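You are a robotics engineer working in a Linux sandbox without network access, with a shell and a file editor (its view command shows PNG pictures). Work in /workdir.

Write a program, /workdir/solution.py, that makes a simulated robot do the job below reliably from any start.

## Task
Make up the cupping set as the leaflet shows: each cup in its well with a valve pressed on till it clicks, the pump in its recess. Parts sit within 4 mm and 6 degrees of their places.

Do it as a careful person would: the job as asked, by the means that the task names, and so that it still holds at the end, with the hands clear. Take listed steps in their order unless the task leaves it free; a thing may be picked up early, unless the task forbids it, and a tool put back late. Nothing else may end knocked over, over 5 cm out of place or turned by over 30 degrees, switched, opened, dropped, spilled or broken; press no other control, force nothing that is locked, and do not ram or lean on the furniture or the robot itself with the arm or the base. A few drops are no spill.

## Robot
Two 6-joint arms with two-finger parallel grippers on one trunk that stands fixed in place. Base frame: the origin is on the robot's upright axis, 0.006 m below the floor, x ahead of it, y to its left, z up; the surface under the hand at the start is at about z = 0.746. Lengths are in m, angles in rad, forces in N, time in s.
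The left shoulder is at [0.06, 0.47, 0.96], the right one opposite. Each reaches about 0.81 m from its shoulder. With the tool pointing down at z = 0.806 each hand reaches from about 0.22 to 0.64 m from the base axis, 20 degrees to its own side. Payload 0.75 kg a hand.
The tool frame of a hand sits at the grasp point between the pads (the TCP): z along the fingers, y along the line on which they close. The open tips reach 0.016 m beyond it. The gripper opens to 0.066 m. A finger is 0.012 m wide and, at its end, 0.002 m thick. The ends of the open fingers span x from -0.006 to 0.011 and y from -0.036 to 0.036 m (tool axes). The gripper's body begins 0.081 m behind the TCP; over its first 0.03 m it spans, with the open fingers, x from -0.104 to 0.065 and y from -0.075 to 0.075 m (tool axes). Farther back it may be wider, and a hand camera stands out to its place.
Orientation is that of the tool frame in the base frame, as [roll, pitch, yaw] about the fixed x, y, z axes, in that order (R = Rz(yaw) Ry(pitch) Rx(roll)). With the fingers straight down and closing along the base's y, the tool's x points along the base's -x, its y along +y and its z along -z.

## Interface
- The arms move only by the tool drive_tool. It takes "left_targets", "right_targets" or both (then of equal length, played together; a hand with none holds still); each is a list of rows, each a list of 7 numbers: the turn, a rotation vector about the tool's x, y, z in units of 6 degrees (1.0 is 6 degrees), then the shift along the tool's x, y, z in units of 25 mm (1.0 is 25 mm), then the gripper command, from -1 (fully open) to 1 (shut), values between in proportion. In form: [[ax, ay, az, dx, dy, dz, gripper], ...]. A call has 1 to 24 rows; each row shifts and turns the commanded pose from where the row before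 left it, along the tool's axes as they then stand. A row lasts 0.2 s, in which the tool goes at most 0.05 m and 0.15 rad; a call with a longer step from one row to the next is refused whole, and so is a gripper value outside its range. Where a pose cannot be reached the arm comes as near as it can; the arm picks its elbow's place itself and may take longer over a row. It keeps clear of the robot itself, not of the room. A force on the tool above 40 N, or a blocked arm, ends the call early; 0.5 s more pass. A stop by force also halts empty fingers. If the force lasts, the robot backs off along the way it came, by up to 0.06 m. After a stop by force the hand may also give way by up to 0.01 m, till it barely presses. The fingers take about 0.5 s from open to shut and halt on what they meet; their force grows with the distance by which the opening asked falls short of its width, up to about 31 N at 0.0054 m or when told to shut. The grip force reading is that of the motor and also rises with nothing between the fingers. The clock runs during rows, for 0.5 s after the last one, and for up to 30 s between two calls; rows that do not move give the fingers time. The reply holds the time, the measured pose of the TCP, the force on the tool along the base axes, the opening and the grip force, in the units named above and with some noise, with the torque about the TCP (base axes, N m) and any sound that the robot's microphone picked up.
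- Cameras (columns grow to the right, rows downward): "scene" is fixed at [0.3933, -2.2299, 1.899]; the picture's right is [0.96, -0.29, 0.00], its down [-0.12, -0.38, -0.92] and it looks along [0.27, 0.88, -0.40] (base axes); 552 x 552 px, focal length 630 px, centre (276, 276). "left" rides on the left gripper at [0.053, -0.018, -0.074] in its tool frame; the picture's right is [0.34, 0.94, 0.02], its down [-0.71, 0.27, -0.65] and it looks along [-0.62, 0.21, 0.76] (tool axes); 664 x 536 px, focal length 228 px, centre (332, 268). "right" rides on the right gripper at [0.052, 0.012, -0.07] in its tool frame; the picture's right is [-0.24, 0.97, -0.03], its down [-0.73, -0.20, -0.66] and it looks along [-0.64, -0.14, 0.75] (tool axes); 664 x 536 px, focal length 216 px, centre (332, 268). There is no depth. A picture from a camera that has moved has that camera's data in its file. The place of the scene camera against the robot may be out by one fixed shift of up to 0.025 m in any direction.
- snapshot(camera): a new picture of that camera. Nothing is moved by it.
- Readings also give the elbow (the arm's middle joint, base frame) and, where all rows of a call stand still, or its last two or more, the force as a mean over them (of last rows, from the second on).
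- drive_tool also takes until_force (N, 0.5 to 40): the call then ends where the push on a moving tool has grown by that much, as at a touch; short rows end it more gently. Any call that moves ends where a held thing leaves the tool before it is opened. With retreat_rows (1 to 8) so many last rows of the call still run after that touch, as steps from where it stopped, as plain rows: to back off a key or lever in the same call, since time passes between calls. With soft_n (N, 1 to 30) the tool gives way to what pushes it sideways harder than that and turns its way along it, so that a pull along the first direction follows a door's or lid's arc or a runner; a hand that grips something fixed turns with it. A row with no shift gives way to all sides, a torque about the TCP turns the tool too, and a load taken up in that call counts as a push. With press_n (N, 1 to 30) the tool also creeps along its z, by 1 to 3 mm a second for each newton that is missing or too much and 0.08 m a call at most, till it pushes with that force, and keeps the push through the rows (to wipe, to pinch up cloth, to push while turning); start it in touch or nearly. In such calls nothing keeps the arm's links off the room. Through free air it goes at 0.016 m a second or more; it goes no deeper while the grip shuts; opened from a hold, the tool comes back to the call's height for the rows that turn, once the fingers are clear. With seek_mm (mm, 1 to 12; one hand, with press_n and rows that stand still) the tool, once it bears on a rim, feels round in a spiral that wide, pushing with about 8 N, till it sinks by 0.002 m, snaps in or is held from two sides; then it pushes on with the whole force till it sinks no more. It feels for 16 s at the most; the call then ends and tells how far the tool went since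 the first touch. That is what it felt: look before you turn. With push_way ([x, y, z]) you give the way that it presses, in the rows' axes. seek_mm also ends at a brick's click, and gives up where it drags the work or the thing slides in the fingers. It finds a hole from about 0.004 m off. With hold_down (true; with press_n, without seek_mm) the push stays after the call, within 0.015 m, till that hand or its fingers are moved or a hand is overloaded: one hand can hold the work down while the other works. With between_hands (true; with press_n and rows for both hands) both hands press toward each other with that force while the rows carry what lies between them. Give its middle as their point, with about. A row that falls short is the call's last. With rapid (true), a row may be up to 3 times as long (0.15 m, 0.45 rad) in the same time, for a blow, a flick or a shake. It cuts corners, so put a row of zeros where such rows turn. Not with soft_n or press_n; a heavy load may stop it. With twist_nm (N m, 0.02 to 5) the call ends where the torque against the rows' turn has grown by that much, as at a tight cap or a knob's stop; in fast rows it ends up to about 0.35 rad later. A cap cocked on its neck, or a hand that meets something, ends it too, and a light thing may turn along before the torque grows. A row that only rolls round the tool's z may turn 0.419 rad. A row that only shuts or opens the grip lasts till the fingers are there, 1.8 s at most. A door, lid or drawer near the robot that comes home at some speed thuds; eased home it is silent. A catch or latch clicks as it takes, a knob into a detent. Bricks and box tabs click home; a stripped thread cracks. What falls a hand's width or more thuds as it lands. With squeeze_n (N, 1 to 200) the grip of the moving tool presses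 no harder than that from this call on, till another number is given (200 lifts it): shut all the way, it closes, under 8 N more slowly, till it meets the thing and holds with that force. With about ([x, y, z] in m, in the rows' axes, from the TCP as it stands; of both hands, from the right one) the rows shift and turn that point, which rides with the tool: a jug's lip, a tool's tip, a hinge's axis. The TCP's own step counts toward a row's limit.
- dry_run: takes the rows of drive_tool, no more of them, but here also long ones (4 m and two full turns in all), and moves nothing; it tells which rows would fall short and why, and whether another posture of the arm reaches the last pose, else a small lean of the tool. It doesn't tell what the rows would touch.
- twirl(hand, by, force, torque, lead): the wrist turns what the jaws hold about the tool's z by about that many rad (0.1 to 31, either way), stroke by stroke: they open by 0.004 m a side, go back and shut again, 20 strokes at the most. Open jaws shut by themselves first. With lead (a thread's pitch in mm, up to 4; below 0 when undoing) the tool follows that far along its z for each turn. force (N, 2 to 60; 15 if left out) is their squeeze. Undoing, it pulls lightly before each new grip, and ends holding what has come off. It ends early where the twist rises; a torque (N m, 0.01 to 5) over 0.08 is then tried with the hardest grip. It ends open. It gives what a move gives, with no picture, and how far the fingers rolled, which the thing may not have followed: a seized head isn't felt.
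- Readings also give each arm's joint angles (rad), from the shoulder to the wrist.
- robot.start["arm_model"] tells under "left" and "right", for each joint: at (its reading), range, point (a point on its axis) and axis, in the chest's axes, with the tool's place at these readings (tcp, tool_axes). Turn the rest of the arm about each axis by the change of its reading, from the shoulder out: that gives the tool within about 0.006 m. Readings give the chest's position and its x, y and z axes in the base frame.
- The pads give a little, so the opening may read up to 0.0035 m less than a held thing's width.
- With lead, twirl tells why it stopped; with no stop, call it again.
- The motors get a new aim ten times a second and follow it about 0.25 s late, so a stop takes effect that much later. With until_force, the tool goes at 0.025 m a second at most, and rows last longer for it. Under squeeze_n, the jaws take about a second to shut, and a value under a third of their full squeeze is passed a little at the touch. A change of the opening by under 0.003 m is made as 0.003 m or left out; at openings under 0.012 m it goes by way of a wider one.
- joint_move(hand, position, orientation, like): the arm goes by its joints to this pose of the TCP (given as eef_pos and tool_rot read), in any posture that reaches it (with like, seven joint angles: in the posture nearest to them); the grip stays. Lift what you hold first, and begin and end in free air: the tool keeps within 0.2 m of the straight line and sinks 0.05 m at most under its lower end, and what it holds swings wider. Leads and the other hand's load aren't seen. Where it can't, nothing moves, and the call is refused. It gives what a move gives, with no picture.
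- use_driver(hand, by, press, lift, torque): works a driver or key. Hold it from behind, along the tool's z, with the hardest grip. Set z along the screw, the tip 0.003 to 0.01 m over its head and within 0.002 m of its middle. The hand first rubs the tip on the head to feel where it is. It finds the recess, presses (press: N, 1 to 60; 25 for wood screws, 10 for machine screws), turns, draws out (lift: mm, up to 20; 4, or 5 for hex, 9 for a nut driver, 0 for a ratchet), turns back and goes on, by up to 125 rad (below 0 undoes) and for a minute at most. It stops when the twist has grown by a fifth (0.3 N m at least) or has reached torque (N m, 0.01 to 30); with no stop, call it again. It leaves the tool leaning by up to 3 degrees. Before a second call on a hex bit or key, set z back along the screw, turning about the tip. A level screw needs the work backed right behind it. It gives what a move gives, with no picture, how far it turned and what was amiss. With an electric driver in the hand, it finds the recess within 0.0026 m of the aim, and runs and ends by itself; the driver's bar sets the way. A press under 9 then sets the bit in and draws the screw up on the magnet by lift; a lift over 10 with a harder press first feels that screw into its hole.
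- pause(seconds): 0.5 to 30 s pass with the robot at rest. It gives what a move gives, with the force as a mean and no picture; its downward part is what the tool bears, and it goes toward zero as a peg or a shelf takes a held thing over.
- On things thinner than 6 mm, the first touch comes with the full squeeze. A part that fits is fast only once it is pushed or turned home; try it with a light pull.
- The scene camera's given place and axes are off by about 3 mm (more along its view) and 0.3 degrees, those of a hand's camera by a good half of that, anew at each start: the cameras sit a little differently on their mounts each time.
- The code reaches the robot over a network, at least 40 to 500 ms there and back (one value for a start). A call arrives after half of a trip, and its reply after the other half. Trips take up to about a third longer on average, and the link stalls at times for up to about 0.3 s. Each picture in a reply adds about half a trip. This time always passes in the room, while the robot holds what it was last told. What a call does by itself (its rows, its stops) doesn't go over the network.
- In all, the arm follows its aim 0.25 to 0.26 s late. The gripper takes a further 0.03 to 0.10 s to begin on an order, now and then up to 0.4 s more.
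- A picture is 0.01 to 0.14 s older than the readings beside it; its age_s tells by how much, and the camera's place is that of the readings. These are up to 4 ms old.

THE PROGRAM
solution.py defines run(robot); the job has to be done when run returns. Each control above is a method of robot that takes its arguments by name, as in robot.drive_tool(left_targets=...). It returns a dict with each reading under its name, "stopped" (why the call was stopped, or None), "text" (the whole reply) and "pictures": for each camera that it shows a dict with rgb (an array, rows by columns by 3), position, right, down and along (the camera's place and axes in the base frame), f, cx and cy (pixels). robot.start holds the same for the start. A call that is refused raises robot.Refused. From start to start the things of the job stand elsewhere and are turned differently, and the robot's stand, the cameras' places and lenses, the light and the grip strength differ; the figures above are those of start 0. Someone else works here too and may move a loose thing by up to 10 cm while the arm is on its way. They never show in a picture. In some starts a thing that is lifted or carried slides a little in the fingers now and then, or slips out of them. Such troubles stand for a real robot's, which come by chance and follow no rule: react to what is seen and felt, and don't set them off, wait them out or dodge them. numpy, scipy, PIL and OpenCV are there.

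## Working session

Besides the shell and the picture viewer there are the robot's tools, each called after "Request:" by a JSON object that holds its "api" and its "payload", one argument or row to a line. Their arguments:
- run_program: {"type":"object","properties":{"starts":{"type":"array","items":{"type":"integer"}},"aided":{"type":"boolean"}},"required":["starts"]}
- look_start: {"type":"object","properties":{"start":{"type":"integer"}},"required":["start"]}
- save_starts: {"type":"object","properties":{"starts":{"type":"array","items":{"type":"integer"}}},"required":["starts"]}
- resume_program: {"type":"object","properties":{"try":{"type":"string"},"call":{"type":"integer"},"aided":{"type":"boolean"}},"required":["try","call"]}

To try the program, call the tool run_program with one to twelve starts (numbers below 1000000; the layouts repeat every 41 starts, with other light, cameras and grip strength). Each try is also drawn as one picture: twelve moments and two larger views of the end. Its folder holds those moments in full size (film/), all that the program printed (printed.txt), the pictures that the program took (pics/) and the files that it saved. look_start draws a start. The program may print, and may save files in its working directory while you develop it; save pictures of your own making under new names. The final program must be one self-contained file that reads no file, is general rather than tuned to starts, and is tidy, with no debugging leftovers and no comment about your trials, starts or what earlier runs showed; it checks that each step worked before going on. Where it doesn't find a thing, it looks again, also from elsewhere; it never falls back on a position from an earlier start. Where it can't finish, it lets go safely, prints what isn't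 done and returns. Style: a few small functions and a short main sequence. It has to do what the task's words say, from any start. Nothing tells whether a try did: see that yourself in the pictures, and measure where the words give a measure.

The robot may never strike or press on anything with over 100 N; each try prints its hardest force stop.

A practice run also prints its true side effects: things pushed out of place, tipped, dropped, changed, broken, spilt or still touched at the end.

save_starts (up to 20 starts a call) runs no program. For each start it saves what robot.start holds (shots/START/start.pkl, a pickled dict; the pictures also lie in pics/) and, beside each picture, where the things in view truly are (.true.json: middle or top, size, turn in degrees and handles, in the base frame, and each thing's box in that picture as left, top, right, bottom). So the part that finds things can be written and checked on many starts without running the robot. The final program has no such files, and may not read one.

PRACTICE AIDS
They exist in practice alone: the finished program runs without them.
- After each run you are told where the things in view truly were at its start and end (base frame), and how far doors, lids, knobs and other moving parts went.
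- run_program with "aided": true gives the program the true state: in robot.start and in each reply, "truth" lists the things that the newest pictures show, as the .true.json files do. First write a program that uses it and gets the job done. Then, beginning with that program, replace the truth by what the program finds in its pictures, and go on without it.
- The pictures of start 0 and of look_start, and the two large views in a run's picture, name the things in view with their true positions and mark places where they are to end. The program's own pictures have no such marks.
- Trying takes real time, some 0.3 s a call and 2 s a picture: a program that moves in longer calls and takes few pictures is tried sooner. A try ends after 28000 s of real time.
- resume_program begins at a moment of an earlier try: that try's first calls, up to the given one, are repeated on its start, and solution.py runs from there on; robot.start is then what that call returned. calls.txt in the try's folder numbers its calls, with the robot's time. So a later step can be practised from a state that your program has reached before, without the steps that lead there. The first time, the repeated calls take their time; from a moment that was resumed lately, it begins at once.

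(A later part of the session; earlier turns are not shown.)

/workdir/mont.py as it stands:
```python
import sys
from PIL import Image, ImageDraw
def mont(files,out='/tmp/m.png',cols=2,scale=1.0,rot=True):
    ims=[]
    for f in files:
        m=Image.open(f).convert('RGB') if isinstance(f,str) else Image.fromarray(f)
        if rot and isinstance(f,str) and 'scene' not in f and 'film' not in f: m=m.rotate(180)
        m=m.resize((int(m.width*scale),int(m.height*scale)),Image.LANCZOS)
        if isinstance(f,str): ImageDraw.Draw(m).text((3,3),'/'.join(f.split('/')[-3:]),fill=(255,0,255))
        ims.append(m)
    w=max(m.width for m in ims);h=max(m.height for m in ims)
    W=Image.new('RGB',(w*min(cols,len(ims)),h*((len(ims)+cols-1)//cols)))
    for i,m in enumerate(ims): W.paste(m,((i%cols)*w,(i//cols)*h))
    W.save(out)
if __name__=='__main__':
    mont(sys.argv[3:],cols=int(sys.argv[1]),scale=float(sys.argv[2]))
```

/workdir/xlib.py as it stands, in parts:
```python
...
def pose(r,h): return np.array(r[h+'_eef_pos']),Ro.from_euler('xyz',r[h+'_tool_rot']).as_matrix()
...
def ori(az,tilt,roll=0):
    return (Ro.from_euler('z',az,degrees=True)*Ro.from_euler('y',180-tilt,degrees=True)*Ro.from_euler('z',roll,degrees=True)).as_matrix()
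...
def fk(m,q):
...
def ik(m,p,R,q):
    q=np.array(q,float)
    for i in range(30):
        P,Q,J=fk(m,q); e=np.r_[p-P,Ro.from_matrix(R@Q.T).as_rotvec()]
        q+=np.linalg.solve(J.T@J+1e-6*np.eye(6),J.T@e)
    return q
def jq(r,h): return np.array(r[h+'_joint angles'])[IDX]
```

View /tmp/m.png

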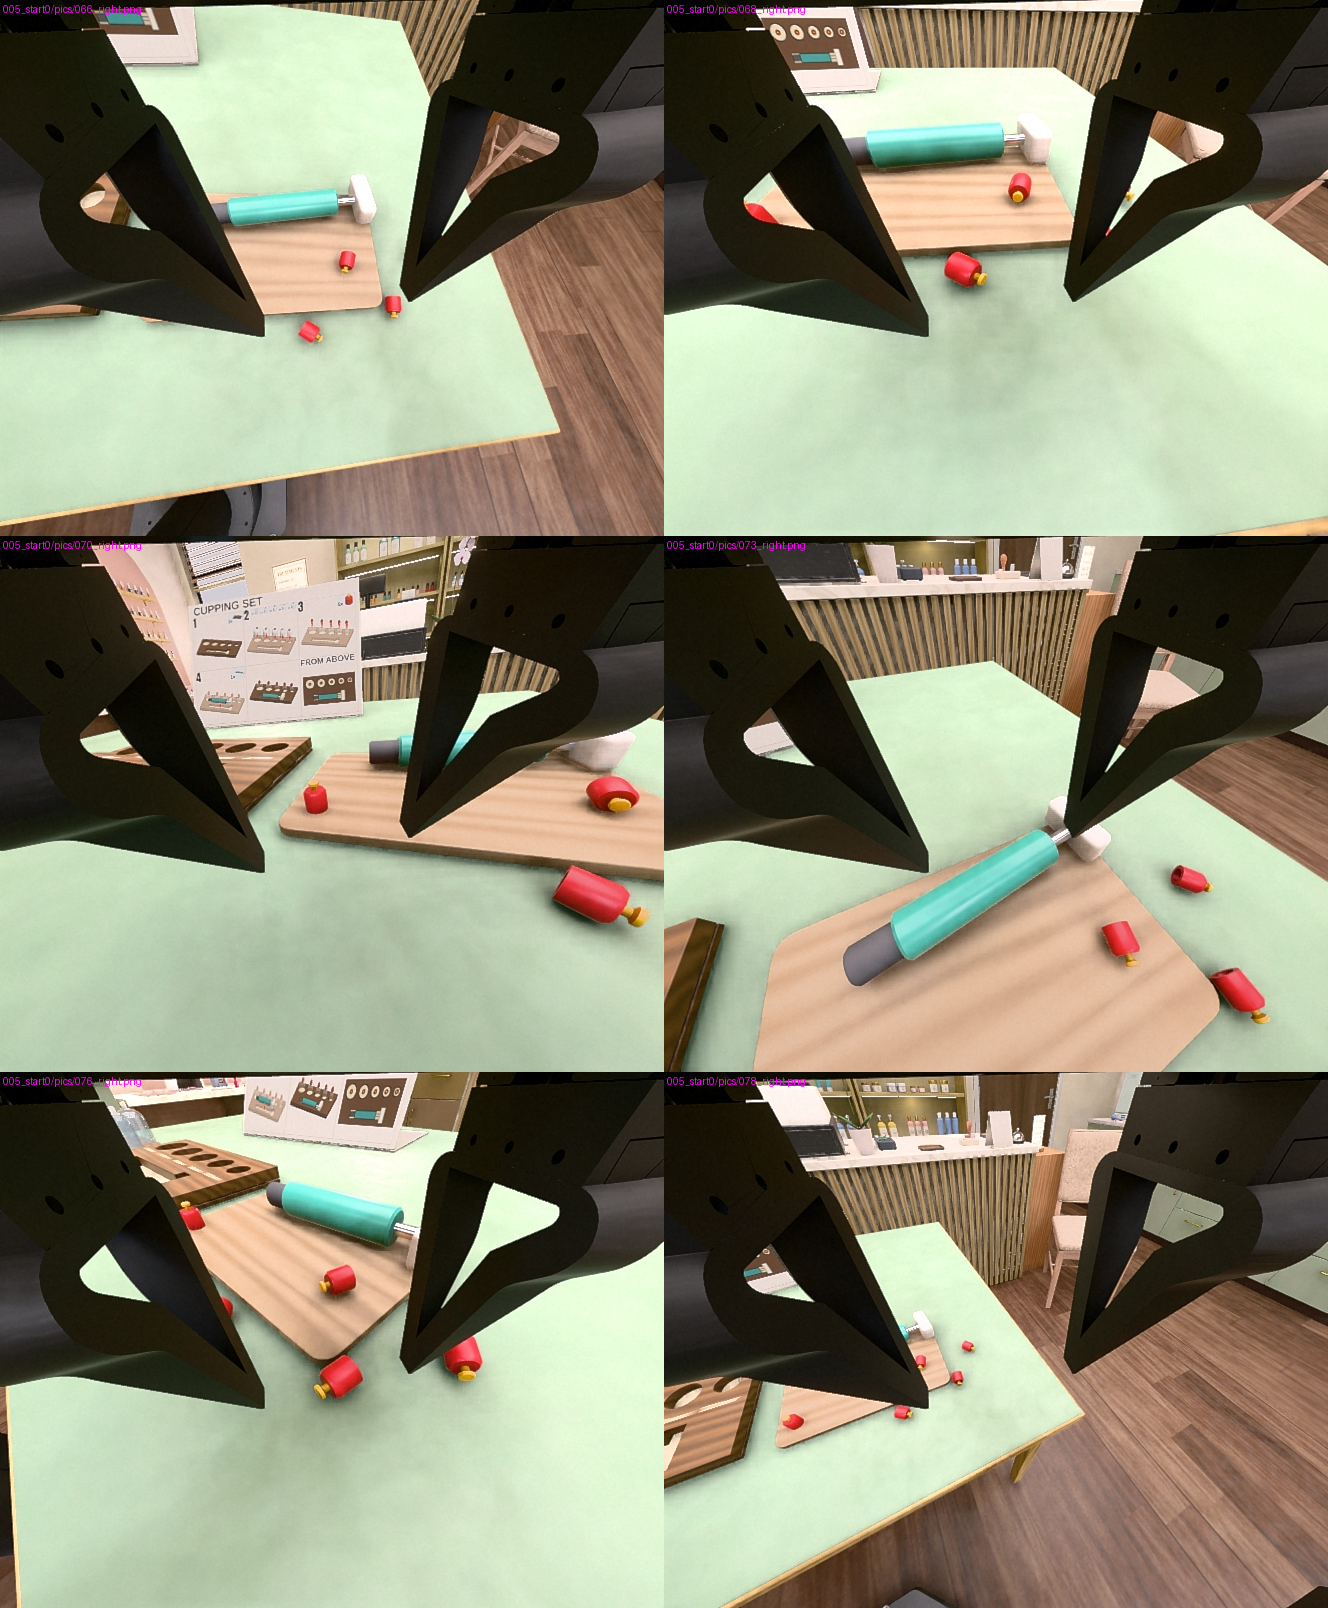

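```bash
cd /workdir; python3 mont.py 2 1 runs/005_start0/pics/{081,083,086,090,093,098}_left.png
```

```text
(no output)
```

View /tmp/m.png

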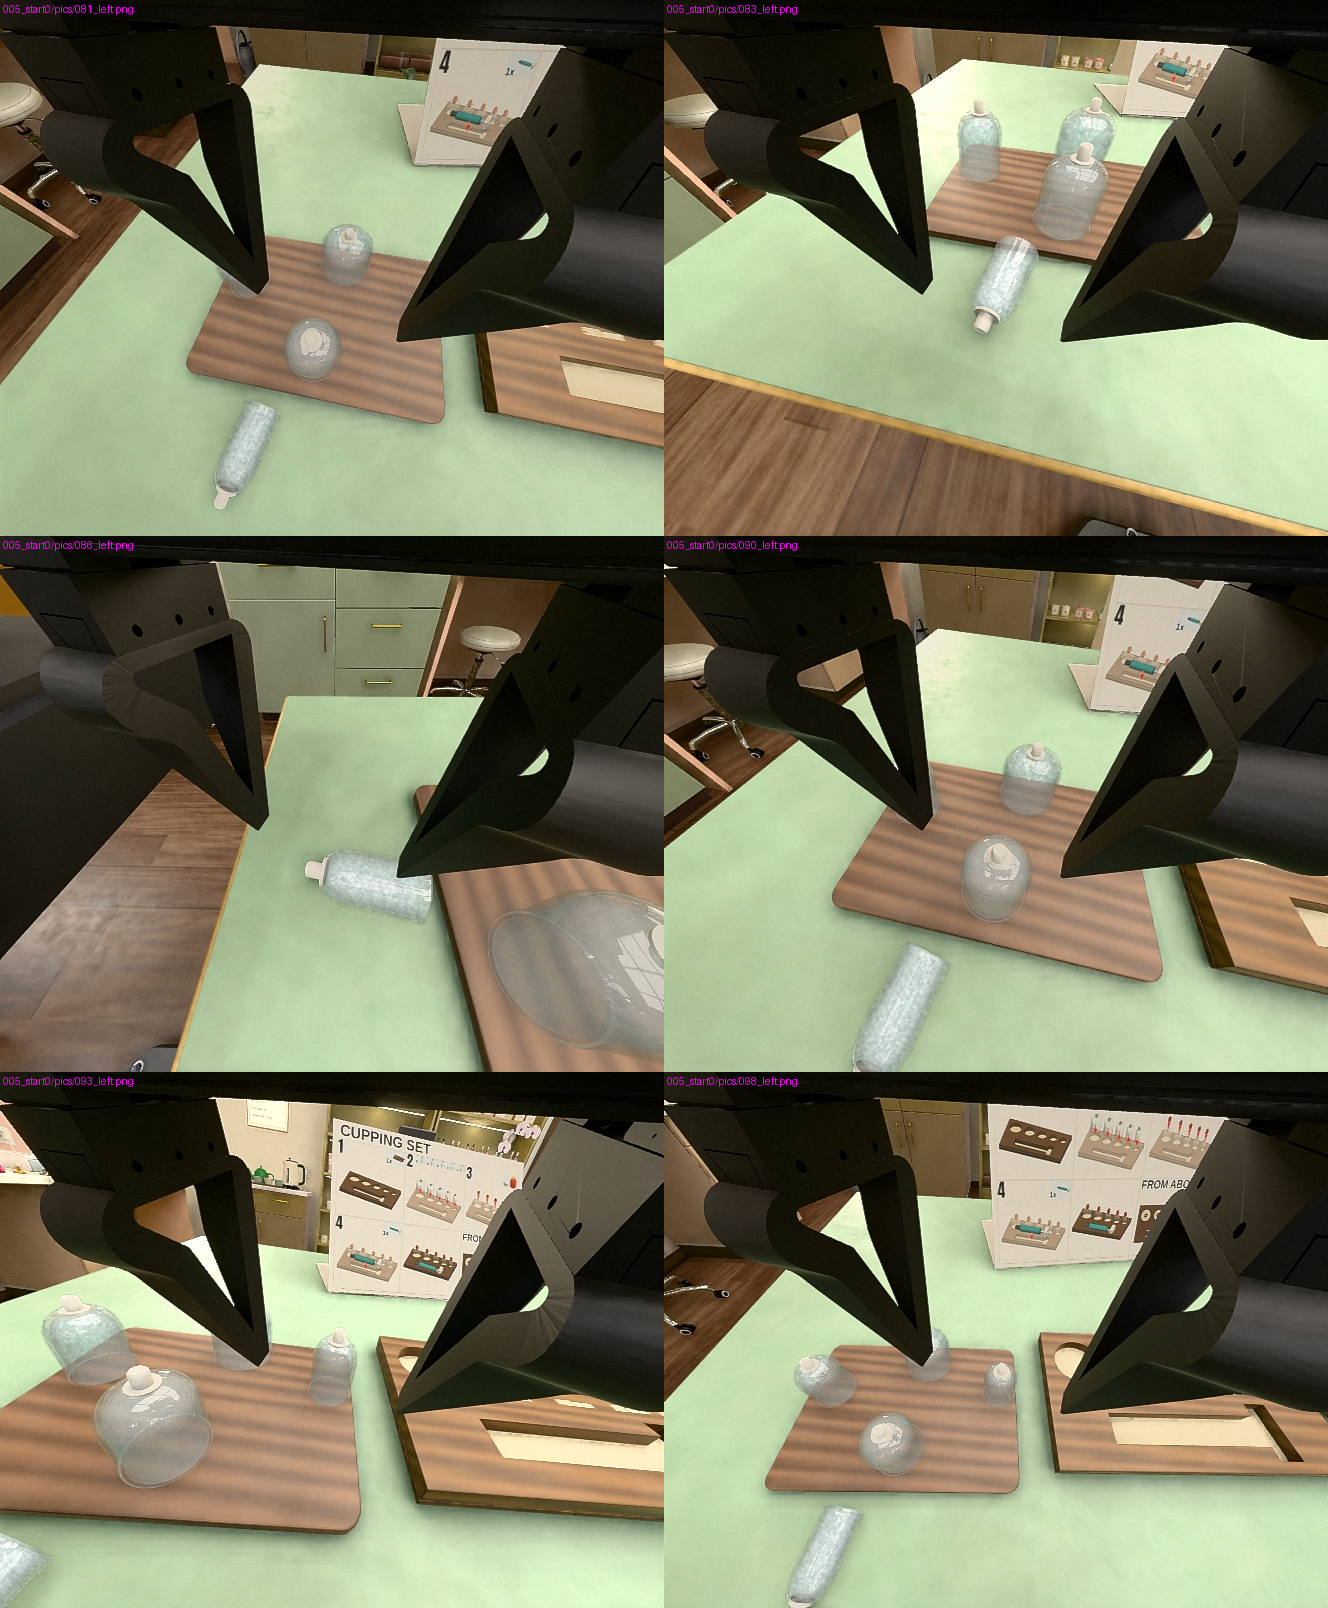

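```bash
cd /workdir; which gcc g++ cc clang; python3 -c "import matplotlib" ; python3 -c "import numba"; cat > a3.py <<'E'
from xlib import *
import re
L=pickle.load(open('runs/005_start0/log.pkl','rb'));M=L[0]['arm_model']
L=[r for r in L[1:] if 'left_eef_pos' in r]
T=[l for l in open('runs/005_start0/printed.txt') if 'dq mrad' in l]
print(len(L),len(T))
D=[];U=[]
for i,(r,l) in enumerate(zip(L,T)):
    h='right' if i<len(L)-9 else 'left'
    dq=np.array([float(x) for x in re.search(r'dq mrad \[(.*?)\]',l).group(1).split()])
    P,Q,J=fk(M[h],jq(r,h)); tau=J.T@np.r_[r[h+'_force'],r[h+'_moment']]
    D.append(dq/1000);U.append(tau)
D=np.array(D);U=np.array(U)
for j in range(6):
    a=np.polyfit(D[:,j],U[:,j],1); print(j,a,np.std(U[:,j]-np.polyval(a,D[:,j])),U[:,j].std(),D[:,j].min(),D[:,j].max())
E
python3 a3.py
```

```text
66 66
0 [ 7.7909 -0.0249] 0.3144899546249124 0.3150544856180316 -0.006 0.005
1 [21.8826 -0.4669] 0.5661616377111822 0.6628238012525263 -0.003 0.052
2 [92.2432 -0.4974] 0.4958054455261508 0.8697789424866534 -0.008 0.026
3 [ 1.6023 -0.0112] 0.050731439542331905 0.05089214531716669 -0.005 0.008
4 [-35.5343   0.1284] 0.38676165291181863 0.44439457351052836 -0.011 0.014
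5 [0.4988 0.0034] 0.022256256132913363 0.022356485866118096 -0.009 0.01which: no gcc in (/usr/local/sbin:/usr/local/bin:/usr/sbin:/usr/bin:/sbin:/bin)
which: no g++ in (/usr/local/sbin:/usr/local/bin:/usr/sbin:/usr/bin:/sbin:/bin)
which: no cc in (/usr/local/sbin:/usr/local/bin:/usr/sbin:/usr/bin:/sbin:/bin)
which: no clang in (/usr/local/sbin:/usr/local/bin:/usr/sbin:/usr/bin:/sbin:/bin)
Traceback (most recent call last):
  File "<string>", line 1, in <module>
    import matplotlib
ModuleNotFoundError: No module named 'matplotlib'
Traceback (most recent call last):
  File "<string>", line 1, in <module>
    import numba
ModuleNotFoundError: No module named 'numba'
```

```bash
cd /workdir; cat >> xlib.py <<'E'
def jrows(m,q0,q1,g):
    for n in range(1,80):
        P=[fk(m,q0+(q1-q0)*i/n)[:2] for i in range(n+1)]
        out=[[*(Ro.from_matrix(a[1].T@b[1]).as_rotvec()/np.radians(6)),*(a[1].T@(b[0]-a[0])/.025),g] for a,b in zip(P,P[1:])]
        o=np.array(out)
        if np.linalg.norm(o[:,:3],axis=1).max()<1.35 and np.linalg.norm(o[:,3:6],axis=1).max()<1.8: return o.tolist()
E
cat xlib.py > solution.py; cat >> solution.py <<'E'
def run(robot):
    log=[robot.start]; S={'r':robot.start}; M=robot.start['arm_model']; Q={}
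    H=[t for t in robot.start['truth'] if 'holder' in t['name']][0]; hc=np.array(H['centre'])
    rng=np.random.default_rng(int(hc[0]*1000))
    def rep(h,tag):
        r=S['r'];r['cmd']=Q[h].copy();r['hand']=h;r['tag']=tag;log.append(r)
        print(tag,h,r['time_s'],'p',pose(r,h)[0],'dq',((jq(r,h)-Q[h])*1000).round(0),'F',r[h+'_force'],r[h+'_moment'],r['stopped'])
    def jm(h,q):
        P,O,_=fk(M[h],q);Q[h]=np.array(q,float)
        S['r']=robot.joint_move(hand=h,position=list(P),orientation=list(Ro.from_matrix(O).as_euler('xyz')),like=list(np.insert(Q[h],2,0)));rep(h,'jm')
    def mv(h,q,g=-1,tag='mv'):
        R=jrows(M[h],Q[h],q,g)+[[0,0,0,0,0,0,g]]*2
        for i in range(0,len(R),24): S['r']=robot.drive_tool(**{h+'_targets':R[i:i+24]})
        Q[h]=q.copy();rep(h,tag)
    def snap(h,tag):
        x=robot.snapshot(camera=h);x['read']=S['r'];x['tag']=tag;log.append(x)
    park=np.array([0,-.2,1.9,0,1.4,0])
    for h in('left','right'): jm(h,park)
    for h in('left','right'):
        n=0
        while n<14:
            q=rng.uniform([.1,-.2,.4,-.6,-.6,-2],[1.2,1.2,2.3,.6,1.9,2])
            if n%2: q[3]=0;q[5]*=.2
            P,R,_=fk(M[h],q); c=P+R@[.05,0,-.072]; d=R.T@(hc-c); dist=np.linalg.norm(d); d/=dist
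            if P[2]<.87 or P[2]>1.03 or P[0]>hc[0]+.05 or P[0]<.28 or dist>.36 or d@[-.25,0,.97]<.95 or R[2,2]>-.45 or abs(P[1]-hc[1])>.25: continue
            mv(h,q);snap(h,'cal');n+=1
            if n in(4,10):
                for s in(1,-1):
                    mv(h,q+s*np.array([.05,.07,-.06,.06,.06,.06]));mv(h,q);snap(h,'cal')
        mv(h,park)
        for g in(-1,0,1): mv(h,park,g);mv(h,park,g);snap(h,'finger')
    h='right'
    p=hc+[-.16,-.1,0];az=np.degrees(np.arctan2(p[1]+.47,p[0]-.06))
    if p[0]>.33:
      q=ik(M[h],p+[0,0,.1],ori(az,20),[.8,.5,1.6,0,.6,0]);mv(h,q,1)
      for dz in(.04,.02,.01,0,-.01,-.02,-.03,-.04,-.055,-.07):
        q=ik(M[h],p+[0,0,dz],ori(az,20),q);mv(h,q,1,'push')
        if S['r'][h+'_force'][2]>22 or S['r']['stopped']:break
      mv(h,ik(M[h],p+[0,0,.1],ori(az,20),q),1)
    pickle.dump(log,open('log.pkl','wb'))
E
```

```text
(no output)
```

Request:
{"api": "run_program", "payload": {
  "starts": [0,10,22,16],
  "aided": true
}}

```text
start 0: the program ran to its end; ended at 184 s after 108 calls; force stops 0; side effects: none; picture: runs/006_start0/film.png
truly, at the start (base frame, m): cupping holder middle [0.522, 0.124, 0.757], turned -81.0 degrees; broad vacuum cup middle [0.513, 0.43, 0.787], turned -23.0 degrees; large vacuum cup middle [0.41, 0.428, 0.787], turned -81.0 degrees; medium vacuum cup middle [0.458, 0.524, 0.787], turned 158.0 degrees; small vacuum cup middle [0.487, 0.337, 0.787], turned -116.0 degrees; slim vacuum cup middle [0.323, 0.453, 0.761], turned -100.0 degrees; hand pump middle [0.596, -0.209, 0.77], turned -74.0 degrees; red valve middle [0.487, -0.103, 0.766], turned 99.0 degrees; red valve middle [0.493, -0.33, 0.754], turned -179.0 degrees; red valve middle [0.46, -0.246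, 0.754], turned 152.0 degrees; red valve middle [0.535, -0.276, 0.763], turned 171.0 degrees; red valve middle [0.554, -0.362, 0.754], turned 134.0 degrees; vacuum cup board middle [0.455, 0.433, 0.75], turned -81.0 degrees; valve board middle [0.549, -0.19, 0.75], turned -81.0 degrees
truly, at the end (base frame, m): cupping holder middle [0.522, 0.124, 0.757], turned -81.0 degrees; broad vacuum cup middle [0.513, 0.43, 0.787], turned -23.0 degrees; large vacuum cup middle [0.41, 0.428, 0.787], turned -81.0 degrees; medium vacuum cup middle [0.458, 0.524, 0.787], turned 158.0 degrees; small vacuum cup middle [0.487, 0.337, 0.787], turned -116.0 degrees; slim vacuum cup middle [0.323, 0.453, 0.761], turned -100.0 degrees; hand pump middle [0.596, -0.209, 0.77], turned -74.0 degrees; red valve middle [0.487, -0.103, 0.766], turned 99.0 degrees; red valve middle [0.554, -0.362, 0.754], turned 134.0 degrees; vacuum cup board middle [0.455, 0.433, 0.75], turned -81.0 degrees; valve board middle [0.549, -0.19, 0.75], turned -81.0 degrees
 -38.] F [1.9, 3.1, -1.4] [-0.06, 0.05, -0.03] None
mv right 136.8 p [ 0.3984 -0.0696  0.8683] dq [ -4.   8.   6.  53.   2. -55.] F [-2.2, -3.2, 0.2] [0.05, -0.02, 0.01] None
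mv right 138.3 p [ 0.4123 -0.0901  0.8771] dq [  1.  43.  -7.  12.  12. -11.] F [2.9, 2.5, -2.4] [-0.03, 0.05, 0.0] None
mv right 140.5 p [ 0.4235 -0.1127  0.9002] dq [ 0. 41. -2.  1.  7.  4.] F [2.5, 2.7, -1.3] [-0.06, 0.1, -0.01] None
mv right 142.1 p [ 0.4117 -0.0929  0.8922] dq [ -4.   3.  14. -31.  -1.  26.] F [-3.0, -2.3, 1.6] [0.05, -0.07, 0.02] None
mv right 144.8 p [ 0.4266 -0.0503  0.9395] dq [-2.  2. 14.  2.  4.  1.] F [-2.7, -3.9, -0.5] [0.06, -0.05, 0.0] None
mv right 147.6 p [0.4205 0.0358 0.8734] dq [-4.  9. 12.  0. -1. -5.] F [-3.4, -5.2, -0.6] [0.07, -0.06, 0.04] None
mv right 151.4 p [0.3409 0.0152 0.8868] dq [ -4.  42.  -4.  15.  12. -17.] F [1.6, 3.6, -1.3] [-0.05, 0.07, 0.03] None
mv right 154.7 p [0.3852 0.0378 0.9337] dq [ 2.  4. 14. -5. -4. 10.] F [-2.6, -3.6, -1.0] [0.05, -0.02, -0.02] None
mv right 159.7 p [ 0.3697 -0.4684  1.0192] dq [ 5. 36. -8. -2. -4.  7.] F [4.0, 0.1, 0.3] [0.05, -0.09, 0.03] None
mv right 161.2 p [ 0.3697 -0.4684  1.0192] dq [ 5. 36. -8. -2. -4.  7.] F [3.3, 0.2, 0.6] [-0.01, -0.07, 0.02] None
mv right 162.8 p [ 0.3697 -0.4684  1.0192] dq [ 5. 36. -8. -2. -4.  7.] F [2.9, 0.1, 0.1] [0.05, -0.09, 0.04] None
mv right 165.2 p [ 0.3683 -0.4697  1.0187] dq [ 3. 32. -3. -2. -4.  5.] F [3.8, 0.3, -0.1] [0.01, -0.04, -0.01] None
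mv right 166.7 p [ 0.3683 -0.4697  1.0187] dq [ 3. 32. -3. -2. -4.  5.] F [3.2, 0.0, 1.1] [0.02, 0.0, 0.03] None
mv right 169.1 p [ 0.3683 -0.4697  1.0187] dq [ 3. 32. -3. -2. -4.  5.] F [2.0, -0.1, -0.4] [0.0, -0.07, -0.02] None
mv right 170.7 p [ 0.3683 -0.4697  1.0187] dq [ 3. 32. -3. -2. -4.  5.] F [2.6, 0.3, -0.5] [0.03, -0.09, 0.0] None
mv right 175.8 p [0.3594 0.0186 0.8479] dq [ 1.  5. 16. -5.  1.  4.] F [-2.0, -3.6, 0.5] [-0.09, 0.06, 0.01] None
push right 177.5 p [0.3618 0.0236 0.7926] dq [ 1. 11. -9. -5.  8.  6.] F [1.1, 0.7, 1.2] [-0.04, 0.07, 0.0] None
push right 179.1 p [0.3612 0.0232 0.7736] dq [ 1.  8. -5. -3.  9.  6.] F [0.9, 0.0, 1.3] [-0.09, 0.01, -0.01] None
push right 180.6 p [0.3613 0.0233 0.7662] dq [ 1.  2. -5. -3. 13.  4.] F [-1.1, -1.9, 4.3] [-0.12, 0.1, 0.0] None
push right 182.2 p [0.3616 0.0237 0.766 ] dq [  1. -17.  -4.  -3.  27.   4.] F [-8.9, -13.6, 23.8] [-0.52, 0.3, 0.0] None
mv right 184.1 p [0.3582 0.0167 0.8257] dq [ 1. 51.  5. -3.  3.  4.] F [0.7, 0.6, -2.4] [0.06, -0.07, 0.0] None

start 10: the program ran to its end; ended at 162 s after 109 calls; force stops 1, the hardest at 55 N; side effects: none; picture: runs/006_start10/film.png
truly, at the start (base frame, m): cupping holder middle [0.549, -0.066, 0.749], turned -93.0 degrees; broad vacuum cup middle [0.589, 0.201, 0.779], turned 17.0 degrees; large vacuum cup middle [0.502, 0.254, 0.779], turned -91.0 degrees; medium vacuum cup middle [0.599, 0.284, 0.779], turned 108.0 degrees; small vacuum cup middle [0.478, 0.354, 0.779], turned 170.0 degrees; slim vacuum cup middle [0.534, 0.331, 0.779], turned -119.0 degrees; hand pump middle [0.541, -0.393, 0.762], turned 90.0 degrees; red valve middle [0.42, -0.467, 0.746], turned -178.0 degrees; red valve middle [0.468, -0.329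, 0.758], turned 87.0 degrees; red valve middle [0.481, -0.435, 0.755], turned -19.0 degrees; red valve middle [0.541, -0.234, 0.746], turned -85.0 degrees; valve board middle [0.514, -0.379, 0.742], turned -93.0 degrees; vacuum cup board middle [0.547, 0.251, 0.742], turned -91.0 degrees
truly, at the end (base frame, m): cupping holder middle [0.549, -0.066, 0.749], turned -93.0 degrees; broad vacuum cup middle [0.589, 0.201, 0.779], turned 17.0 degrees; large vacuum cup middle [0.502, 0.254, 0.779], turned -91.0 degrees; medium vacuum cup middle [0.599, 0.284, 0.779], turned 108.0 degrees; small vacuum cup middle [0.478, 0.354, 0.779], turned 170.0 degrees; slim vacuum cup middle [0.534, 0.331, 0.779], turned -119.0 degrees; hand pump middle [0.541, -0.393, 0.762], turned 90.0 degrees; red valve middle [0.468, -0.329, 0.758], turned 87.0 degrees; red valve middle [0.541, -0.234, 0.746], turned -85.0 degrees; valve board middle [0.514, -0.379, 0.742], turned -93.0 degrees; vacuum cup board middle [0.547, 0.251, 0.742], turned -91.0 degrees
76 -0.2039  0.9597] dq [ 4. 43.  9. -1. -1.  2.] F [3.7, 2.9, 0.4] [-0.01, 0.1, -0.01] None
mv right 127.1 p [ 0.5033 -0.1751  0.9585] dq [-3.  5. 15. -3. -6. -5.] F [-3.9, -2.7, -1.6] [0.01, -0.04, 0.0] None
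mv right 129.7 p [ 0.4506 -0.148   0.8552] dq [ -4.  42.  -2.  89.   6. -90.] F [3.3, 1.9, -1.2] [-0.04, 0.06, 0.0] None
mv right 132.9 p [ 0.4269 -0.0803  0.9328] dq [-5. -3. 17. -3. -2.  3.] F [-2.3, -3.3, -1.2] [0.02, -0.09, 0.0] None
mv right 135.5 p [ 0.4885 -0.1271  0.9872] dq [ 5. 42.  3.  3.  9.  3.] F [2.5, 3.2, -1.3] [-0.05, 0.08, -0.05] None
mv right 139.1 p [ 0.5258 -0.1625  0.8931] dq [  1.   2.  -2.   2.   9. -13.] F [0.3, 0.0, 1.4] [-0.04, 0.06, 0.04] None
mv right 142.4 p [ 0.3682 -0.4684  1.0185] dq [ 3. 31. -1.  2. -5.  3.] F [4.7, 0.4, -0.3] [-0.06, -0.13, -0.05] None
mv right 143.7 p [ 0.3682 -0.4684  1.0185] dq [ 3. 31. -1.  2. -5.  3.] F [3.7, 0.5, 0.6] [0.03, -0.11, 0.03] None
mv right 145.0 p [ 0.3682 -0.4684  1.0185] dq [ 3. 31. -1.  2. -5.  3.] F [3.6, 0.6, -0.4] [-0.01, -0.1, 0.01] None
mv right 146.7 p [ 0.3668 -0.4685  1.0185] dq [ 3. 31. -1.  2.  1.  3.] F [2.9, 0.1, 0.3] [0.01, -0.08, -0.04] None
mv right 148.0 p [ 0.3668 -0.4685  1.0185] dq [ 3. 31. -1.  2.  1.  3.] F [2.7, -1.0, -0.8] [0.0, -0.06, 0.0] None
mv right 149.7 p [ 0.3668 -0.4685  1.0185] dq [ 3. 31. -1.  2.  1.  3.] F [3.2, -0.4, 0.1] [-0.01, -0.03, -0.02] None
mv right 151.0 p [ 0.3668 -0.4685  1.0185] dq [ 3. 31. -1.  2.  1.  3.] F [2.9, 0.2, 0.1] [-0.01, -0.02, 0.01] None
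mv right 154.2 p [ 0.3862 -0.1682  0.8486] dq [ 1. -6. 10. -2.  3.  8.] F [0.4, -0.2, 1.3] [-0.06, 0.08, 0.03] None
push right 155.7 p [ 0.3863 -0.1677  0.7891] dq [ 1. -5.  9.  0.  3.  6.] F [0.2, -0.2, 1.6] [-0.04, 0.04, 0.03] None
push right 156.9 p [ 0.3859 -0.1678  0.7686] dq [ 1. -5.  8.  7.  2. -4.] F [0.1, 0.4, 1.2] [-0.08, 0.03, 0.04] None
push right 158.2 p [ 0.3853 -0.1686  0.7583] dq [ 1. -5.  9.  7.  5. -6.] F [0.0, -0.1, 1.8] [-0.06, 0.04, 0.0] None
push right 159.5 p [ 0.3855 -0.1689  0.7518] dq [ -1. -15.  11.   5.  14.  -7.] F [-9.0, -9.3, 19.6] [-0.24, 0.22, 0.02] None
push right 160.7 p [ 0.3853 -0.1685  0.7517] dq [ -2. -43.  18.  33.  32. -37.] F [-9.0, -7.3, 18.3] [-0.19, 0.19, -0.01] stopped in row 3 (right hand): the force on the tool passed its limit at 55 N (the readings are from after the stop); the commanded pose is now the measured one
mv right 162.4 p [ 0.3821 -0.1702  0.8501] dq [  1. -10.  -0.   9.  50.  -9.] F [0.4, -0.7, -2.3] [0.08, -0.05, -0.03] None

start 22: the program ran to its end; ended at 132 s after 102 calls; force stops 0; side effects: none; picture: runs/006_start22/film.png
truly, at the start (base frame, m): cupping holder middle [0.388, -0.009, 0.744], turned -94.0 degrees; broad vacuum cup middle [0.445, 0.278, 0.774], turned -12.0 degrees; large vacuum cup middle [0.335, 0.303, 0.774], turned -93.0 degrees; medium vacuum cup middle [0.457, 0.382, 0.774], turned -32.0 degrees; small vacuum cup middle [0.331, 0.219, 0.774], turned -93.0 degrees; slim vacuum cup middle [0.319, 0.392, 0.774], turned -148.0 degrees; hand pump middle [0.399, -0.307, 0.757], turned -93.0 degrees; red valve middle [0.35, -0.436, 0.75], turned 88.0 degrees; red valve middle [0.288, -0.303, 0.753], turned 90.0 degrees; red valve middle [0.274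, -0.337, 0.753], turned -45.0 degrees; red valve middle [0.275, -0.396, 0.75], turned 30.0 degrees; red valve middle [0.312, -0.42, 0.75], turned -115.0 degrees; valve board middle [0.336, -0.351, 0.737], turned -90.0 degrees; cupping set leaflet middle [0.641, -0.081, 0.865], turned -93.0 degrees; vacuum cup board middle [0.38, 0.299, 0.737], turned -93.0 degrees
truly, at the end (base frame, m): cupping holder middle [0.388, -0.009, 0.744], turned -94.0 degrees; broad vacuum cup middle [0.445, 0.278, 0.774], turned -12.0 degrees; large vacuum cup middle [0.335, 0.303, 0.774], turned -93.0 degrees; medium vacuum cup middle [0.457, 0.382, 0.774], turned -32.0 degrees; small vacuum cup middle [0.331, 0.219, 0.774], turned -93.0 degrees; slim vacuum cup middle [0.319, 0.392, 0.774], turned -148.0 degrees; hand pump middle [0.399, -0.307, 0.757], turned -93.0 degrees; red valve middle [0.35, -0.436, 0.75], turned 88.0 degrees; red valve middle [0.288, -0.303, 0.753], turned 90.0 degrees; red valve middle [0.274, -0.337, 0.753], turned -45.0 degrees; red valve middle [0.275, -0.396, 0.75], turned 30.0 degrees; red valve middle [0.312, -0.42, 0.75], turned -115.0 degrees; valve board middle [0.336, -0.351, 0.737], turned -90.0 degrees; vacuum cup board middle [0.38, 0.299, 0.737], turned -93.0 degrees
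. 7. 9. 0. 1. 0.] F [-2.6, -3.7, -1.4] [0.12, -0.1, 0.0] None
mv right 87.4 p [ 0.2863 -0.1123  0.9629] dq [-1. 31. -3. -3.  9.  2.] F [2.3, 3.4, 0.5] [-0.07, 0.09, -0.02] None
mv right 90.2 p [ 0.3325 -0.205   0.9192] dq [ 1. 31. -1. -3.  3.  3.] F [3.0, 3.1, -0.8] [0.02, -0.02, -0.02] None
mv right 93.4 p [ 0.3238 -0.0457  0.9192] dq [-2.  2. 21.  2. -9.  2.] F [-0.7, -2.2, -0.4] [0.01, 0.03, -0.01] None
mv right 97.1 p [ 0.3743 -0.1235  0.876 ] dq [-3. 41.  3.  5. -4. -5.] F [3.2, 3.1, -1.1] [-0.07, 0.03, 0.0] None
mv right 101.2 p [ 0.327 -0.07   0.966] dq [-1.  6. 16. -1. -6. -6.] F [-3.0, -2.7, -1.6] [0.02, -0.11, -0.03] None
mv right 105.9 p [ 0.375  -0.102   0.9295] dq [-3. 47. -3.  0.  5.  0.] F [3.4, 4.1, 0.4] [-0.04, 0.09, -0.01] None
mv right 107.2 p [ 0.3494 -0.0793  0.9271] dq [-2.  8. 12. -4. -1. -3.] F [-2.6, -3.0, 0.1] [0.06, -0.09, 0.03] None
mv right 108.4 p [ 0.3736 -0.1032  0.9305] dq [-3. 40.  4.  3.  5.  0.] F [4.0, 4.4, -0.5] [-0.08, 0.09, -0.03] None
mv right 109.8 p [ 0.3948 -0.1289  0.9475] dq [-0. 37.  9.  1. -0.  4.] F [3.1, 3.6, 0.1] [-0.03, 0.1, -0.02] None
mv right 110.9 p [ 0.3732 -0.1058  0.9435] dq [-5.  1. 22. -2. -4. -7.] F [-2.7, -3.9, -0.5] [0.04, -0.09, 0.02] None
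mv right 113.3 p [ 0.3469 -0.0277  0.871 ] dq [ 0.  8.  9. -7.  2.  1.] F [-2.2, -2.3, 0.6] [-0.04, -0.05, 0.02] None
mv right 115.9 p [ 0.3207 -0.0751  0.9368] dq [-5. 42. -5.  3.  6.  2.] F [2.9, 3.9, -1.2] [-0.02, 0.08, -0.04] None
mv right 118.0 p [ 0.2961 -0.1045  0.906 ] dq [-2. 37. -2.  1.  2. -5.] F [2.4, 3.2, -1.2] [-0.04, 0.02, 0.01] None
mv right 120.4 p [ 0.3595 -0.1027  0.9526] dq [  1.   1.  23.   0. -10.   4.] F [-3.5, -4.4, -1.2] [0.09, -0.05, 0.01] None
mv right 123.8 p [ 0.3675 -0.4692  1.0189] dq [ 3. 34. -5. -2.  1.  0.] F [3.4, -0.1, 1.9] [-0.02, 0.12, -0.02] None
mv right 125.0 p [ 0.3675 -0.4692  1.0189] dq [ 3. 34. -5. -2.  1.  0.] F [3.5, 1.2, 0.7] [-0.02, 0.08, 0.0] None
mv right 126.2 p [ 0.3675 -0.4692  1.0189] dq [ 3. 34. -5. -2.  1.  0.] F [3.9, 0.7, 1.7] [-0.06, 0.11, 0.0] None
mv right 127.7 p [ 0.3677 -0.4692  1.0187] dq [ 3. 32. -5. -2.  0.  0.] F [3.3, 0.8, 1.0] [-0.01, 0.08, 0.0] None
mv right 128.9 p [ 0.3677 -0.4692  1.0187] dq [ 3. 32. -5. -2.  0.  0.] F [2.8, -0.6, 0.9] [0.0, 0.13, 0.0] None
mv right 130.4 p [ 0.3675 -0.4696  1.0194] dq [ 3. 31. -5. -2.  0.  0.] F [2.6, 0.7, 0.9] [0.01, 0.07, -0.05] None
mv right 131.6 p [ 0.3675 -0.4696  1.0194] dq [ 3. 31. -5. -2.  0.  0.] F [3.9, 0.8, 0.7] [0.01, 0.06, -0.02] None

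start 16: the program ran to its end; ended at 144 s after 108 calls; force stops 0; side effects: none; picture: runs/006_start16/film.png
truly, at the start (base frame, m): cupping holder middle [0.523, -0.038, 0.755], turned -95.0 degrees; broad vacuum cup middle [0.605, 0.257, 0.785], turned -31.0 degrees; large vacuum cup middle [0.554, 0.359, 0.785], turned 127.0 degrees; medium vacuum cup middle [0.494, 0.297, 0.785], turned 109.0 degrees; small vacuum cup middle [0.605, 0.395, 0.785], turned 45.0 degrees; slim vacuum cup middle [0.494, 0.38, 0.785], turned 14.0 degrees; hand pump middle [0.461, -0.395, 0.768], turned -10.0 degrees; red valve middle [0.533, -0.349, 0.761], turned 20.0 degrees; red valve middle [0.327, -0.438, 0.752], turned 25.0 degrees; red valve middle [0.397, -0.346, 0.764], turned -151.0 degrees; red valve middle [0.42, -0.441, 0.761], turned -161.0 degrees; red valve middle [0.509, -0.45, 0.761], turned -39.0 degrees; valve board middle [0.457, -0.349, 0.748], turned -96.0 degrees; vacuum cup board middle [0.546, 0.304, 0.748], turned -90.0 degrees
truly, at the end (base frame, m): cupping holder middle [0.523, -0.038, 0.755], turned -95.0 degrees; broad vacuum cup middle [0.605, 0.257, 0.785], turned -31.0 degrees; large vacuum cup middle [0.554, 0.359, 0.785], turned 127.0 degrees; medium vacuum cup middle [0.494, 0.297, 0.785], turned 109.0 degrees; small vacuum cup middle [0.605, 0.395, 0.785], turned 45.0 degrees; slim vacuum cup middle [0.494, 0.38, 0.785], turned 14.0 degrees; hand pump middle [0.461, -0.395, 0.768], turned -10.0 degrees; red valve middle [0.327, -0.438, 0.752], turned 25.0 degrees; red valve middle [0.397, -0.346, 0.764], turned -151.0 degrees; red valve middle [0.42, -0.441, 0.761], turned -161.0 degrees; valve board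 middle [0.457, -0.349, 0.748], turned -96.0 degrees; vacuum cup board middle [0.546, 0.304, 0.748], turned -90.0 degrees; cupping set leaflet middle [0.792, -0.173, 0.876], turned -101.0 degrees
-0.04, 0.09, 0.05] None
mv right 108.1 p [ 0.3743 -0.1133  0.9267] dq [ 3.  9. 13. -9. -8.  9.] F [-1.9, -2.3, 0.1] [0.05, -0.07, -0.01] None
mv right 109.3 p [ 0.3932 -0.1367  0.9329] dq [ 4. 41. -2. -5.  2.  6.] F [3.8, 2.4, 0.2] [-0.05, 0.1, 0.01] None
mv right 110.6 p [ 0.4101 -0.1632  0.95  ] dq [ 2. 41. -2. -5. -1.  1.] F [2.3, 2.4, 0.4] [-0.06, 0.09, -0.02] None
mv right 111.8 p [ 0.3949 -0.1413  0.942 ] dq [ -6.   9.  16.  -2. -12. -10.] F [-1.6, -1.4, -1.1] [0.02, -0.09, 0.02] None
mv right 114.1 p [ 0.3964 -0.1361  0.897 ] dq [ 0.  5. -3.  1.  9.  0.] F [-0.2, 1.4, 0.4] [-0.07, 0.03, -0.02] None
mv right 116.7 p [ 0.4641 -0.0502  0.8949] dq [-1.  8. 10.  0. -1. -1.] F [-3.5, -2.7, -0.4] [0.01, -0.07, 0.01] None
mv right 119.7 p [ 0.4638 -0.1593  0.8688] dq [ 2. 44. -2. -3.  3.  6.] F [3.3, 2.6, -1.4] [-0.06, 0.07, 0.06] None
mv right 123.0 p [ 0.4652 -0.1778  0.9349] dq [-5. 40. -3.  5. -0. -8.] F [3.0, 0.8, -1.4] [0.03, 0.0, -0.04] None
mv right 125.8 p [ 0.3655 -0.4705  1.0199] dq [ 0. 22.  2. -2. -2. -3.] F [3.1, 0.6, 0.8] [0.02, -0.11, -0.03] None
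mv right 127.0 p [ 0.3655 -0.4705  1.0199] dq [ 0. 22.  2. -2. -2. -3.] F [3.6, 0.3, 0.5] [0.03, -0.12, 0.02] None
mv right 128.2 p [ 0.3655 -0.4705  1.0199] dq [ 0. 22.  2. -2. -2. -3.] F [2.7, -0.3, 1.1] [0.04, -0.11, -0.02] None
mv right 129.8 p [ 0.3655 -0.4705  1.0199] dq [ 0. 22.  2. -2. -2. -3.] F [2.9, 1.1, 0.0] [0.03, -0.07, -0.03] None
mv right 130.9 p [ 0.3655 -0.4705  1.0199] dq [ 0. 22.  2. -2. -2. -3.] F [2.7, 0.7, 0.4] [0.03, -0.05, -0.01] None
mv right 132.5 p [ 0.3654 -0.4705  1.0199] dq [ 0. 22.  2. -2. -2. -3.] F [2.5, 0.1, 0.9] [0.06, -0.01, -0.03] None
mv right 133.7 p [ 0.3654 -0.4705  1.0199] dq [ 0. 22.  2. -2. -2. -3.] F [1.8, 1.2, 1.3] [0.0, -0.01, 0.01] None
mv right 136.8 p [ 0.3624 -0.1381  0.8535] dq [ 3.  4. -4. -9.  8.  8.] F [1.0, -0.6, 1.5] [-0.07, 0.09, 0.0] None
push right 138.3 p [ 0.3618 -0.1386  0.7933] dq [ 3.  4. -2. -9.  5. 10.] F [0.7, 0.3, 2.1] [-0.06, 0.04, 0.01] None
push right 139.5 p [ 0.3616 -0.1383  0.774 ] dq [  3.   3.  -2. -10.   9.  10.] F [0.4, 0.9, 1.0] [-0.04, 0.07, -0.04] None
push right 140.7 p [ 0.3616 -0.1383  0.7637] dq [  3.   2.  -2. -10.  10.  10.] F [0.1, 0.0, 1.0] [-0.08, 0.11, -0.01] None
push right 141.9 p [ 0.362  -0.1385  0.7629] dq [  2. -20.   1. -10.  26.  10.] F [-11.9, -13.1, 28.6] [-0.45, 0.39, -0.04] None
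mv right 143.5 p [ 0.3569 -0.1444  0.8369] dq [ 2. 32. 13. -7.  1.  8.] F [-0.7, -0.3, -1.7] [0.04, -0.05, -0.01] None
```

```bash
cd /workdir; python3 mont.py 6 0.38 $(ls runs/006_start0/pics/*_{left,right}.png | grep -v /000_ | head -42)
```

```text
(no output)
```

View /tmp/m.png

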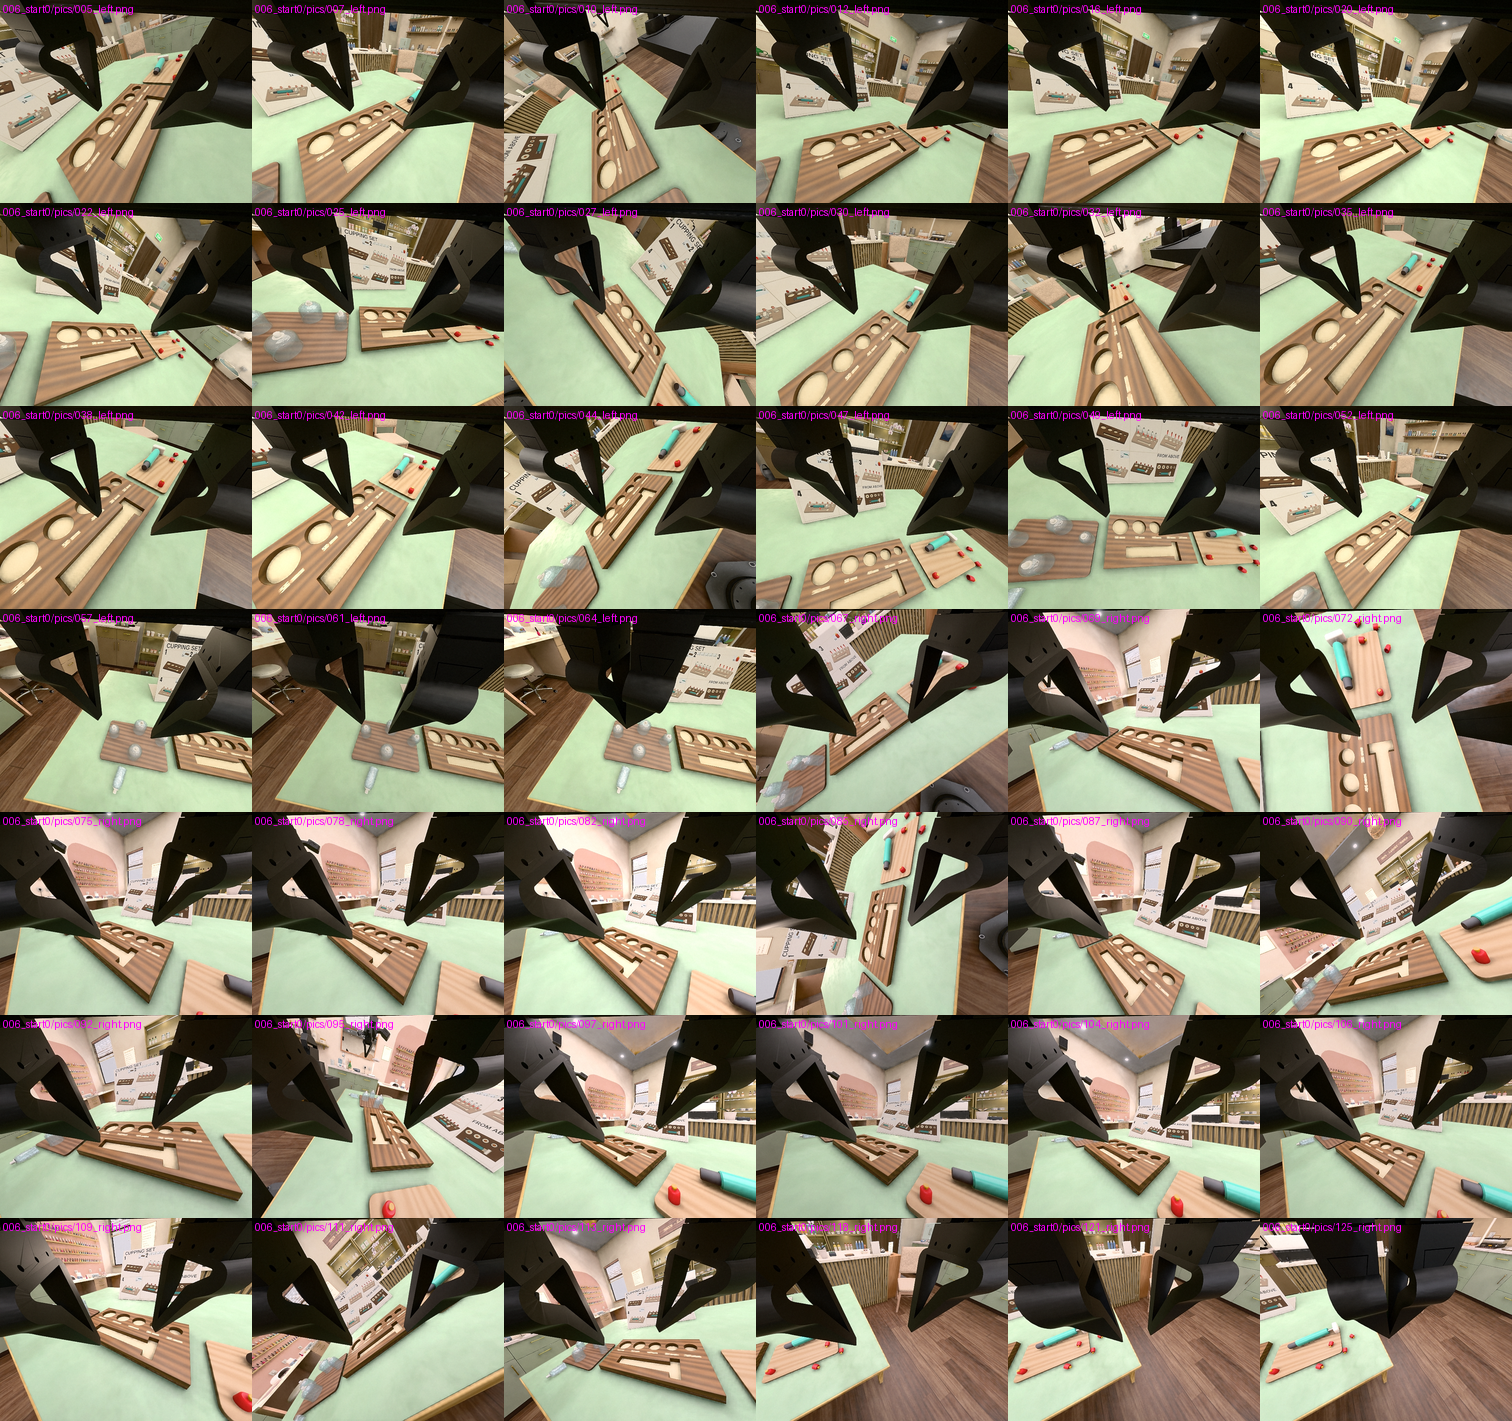

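```bash
cd /workdir; cat > zoom.py <<'E'
import sys,cv2,numpy as np
def zoom(img,x0,y0,x1,y1,s,out='/tmp/z.png',grid=20):
    c=cv2.resize(np.ascontiguousarray(img[y0:y1,x0:x1]),None,fx=s,fy=s,interpolation=cv2.INTER_CUBIC)
    for x in range((x0//grid+1)*grid,x1,grid):
        cv2.line(c,(int((x-x0)*s),0),(int((x-x0)*s),8),(255,0,255),1);cv2.putText(c,str(x),(int((x-x0)*s)-10,20),0,.35,(255,0,255))
    for y in range((y0//grid+1)*grid,y1,grid):
        cv2.line(c,(0,int((y-y0)*s)),(8,int((y-y0)*s)),(255,0,255),1);cv2.putText(c,str(y),(10,int((y-y0)*s)+4),0,.35,(255,0,255))
    cv2.imwrite(out,c)
if __name__=='__main__': zoom(cv2.imread(sys.argv[1]),*map(int,sys.argv[2:7]))
E
python3 zoom.py runs/006_start0/pics/022_left.png 220 60 580 240 4
```

```text
(no output)
```

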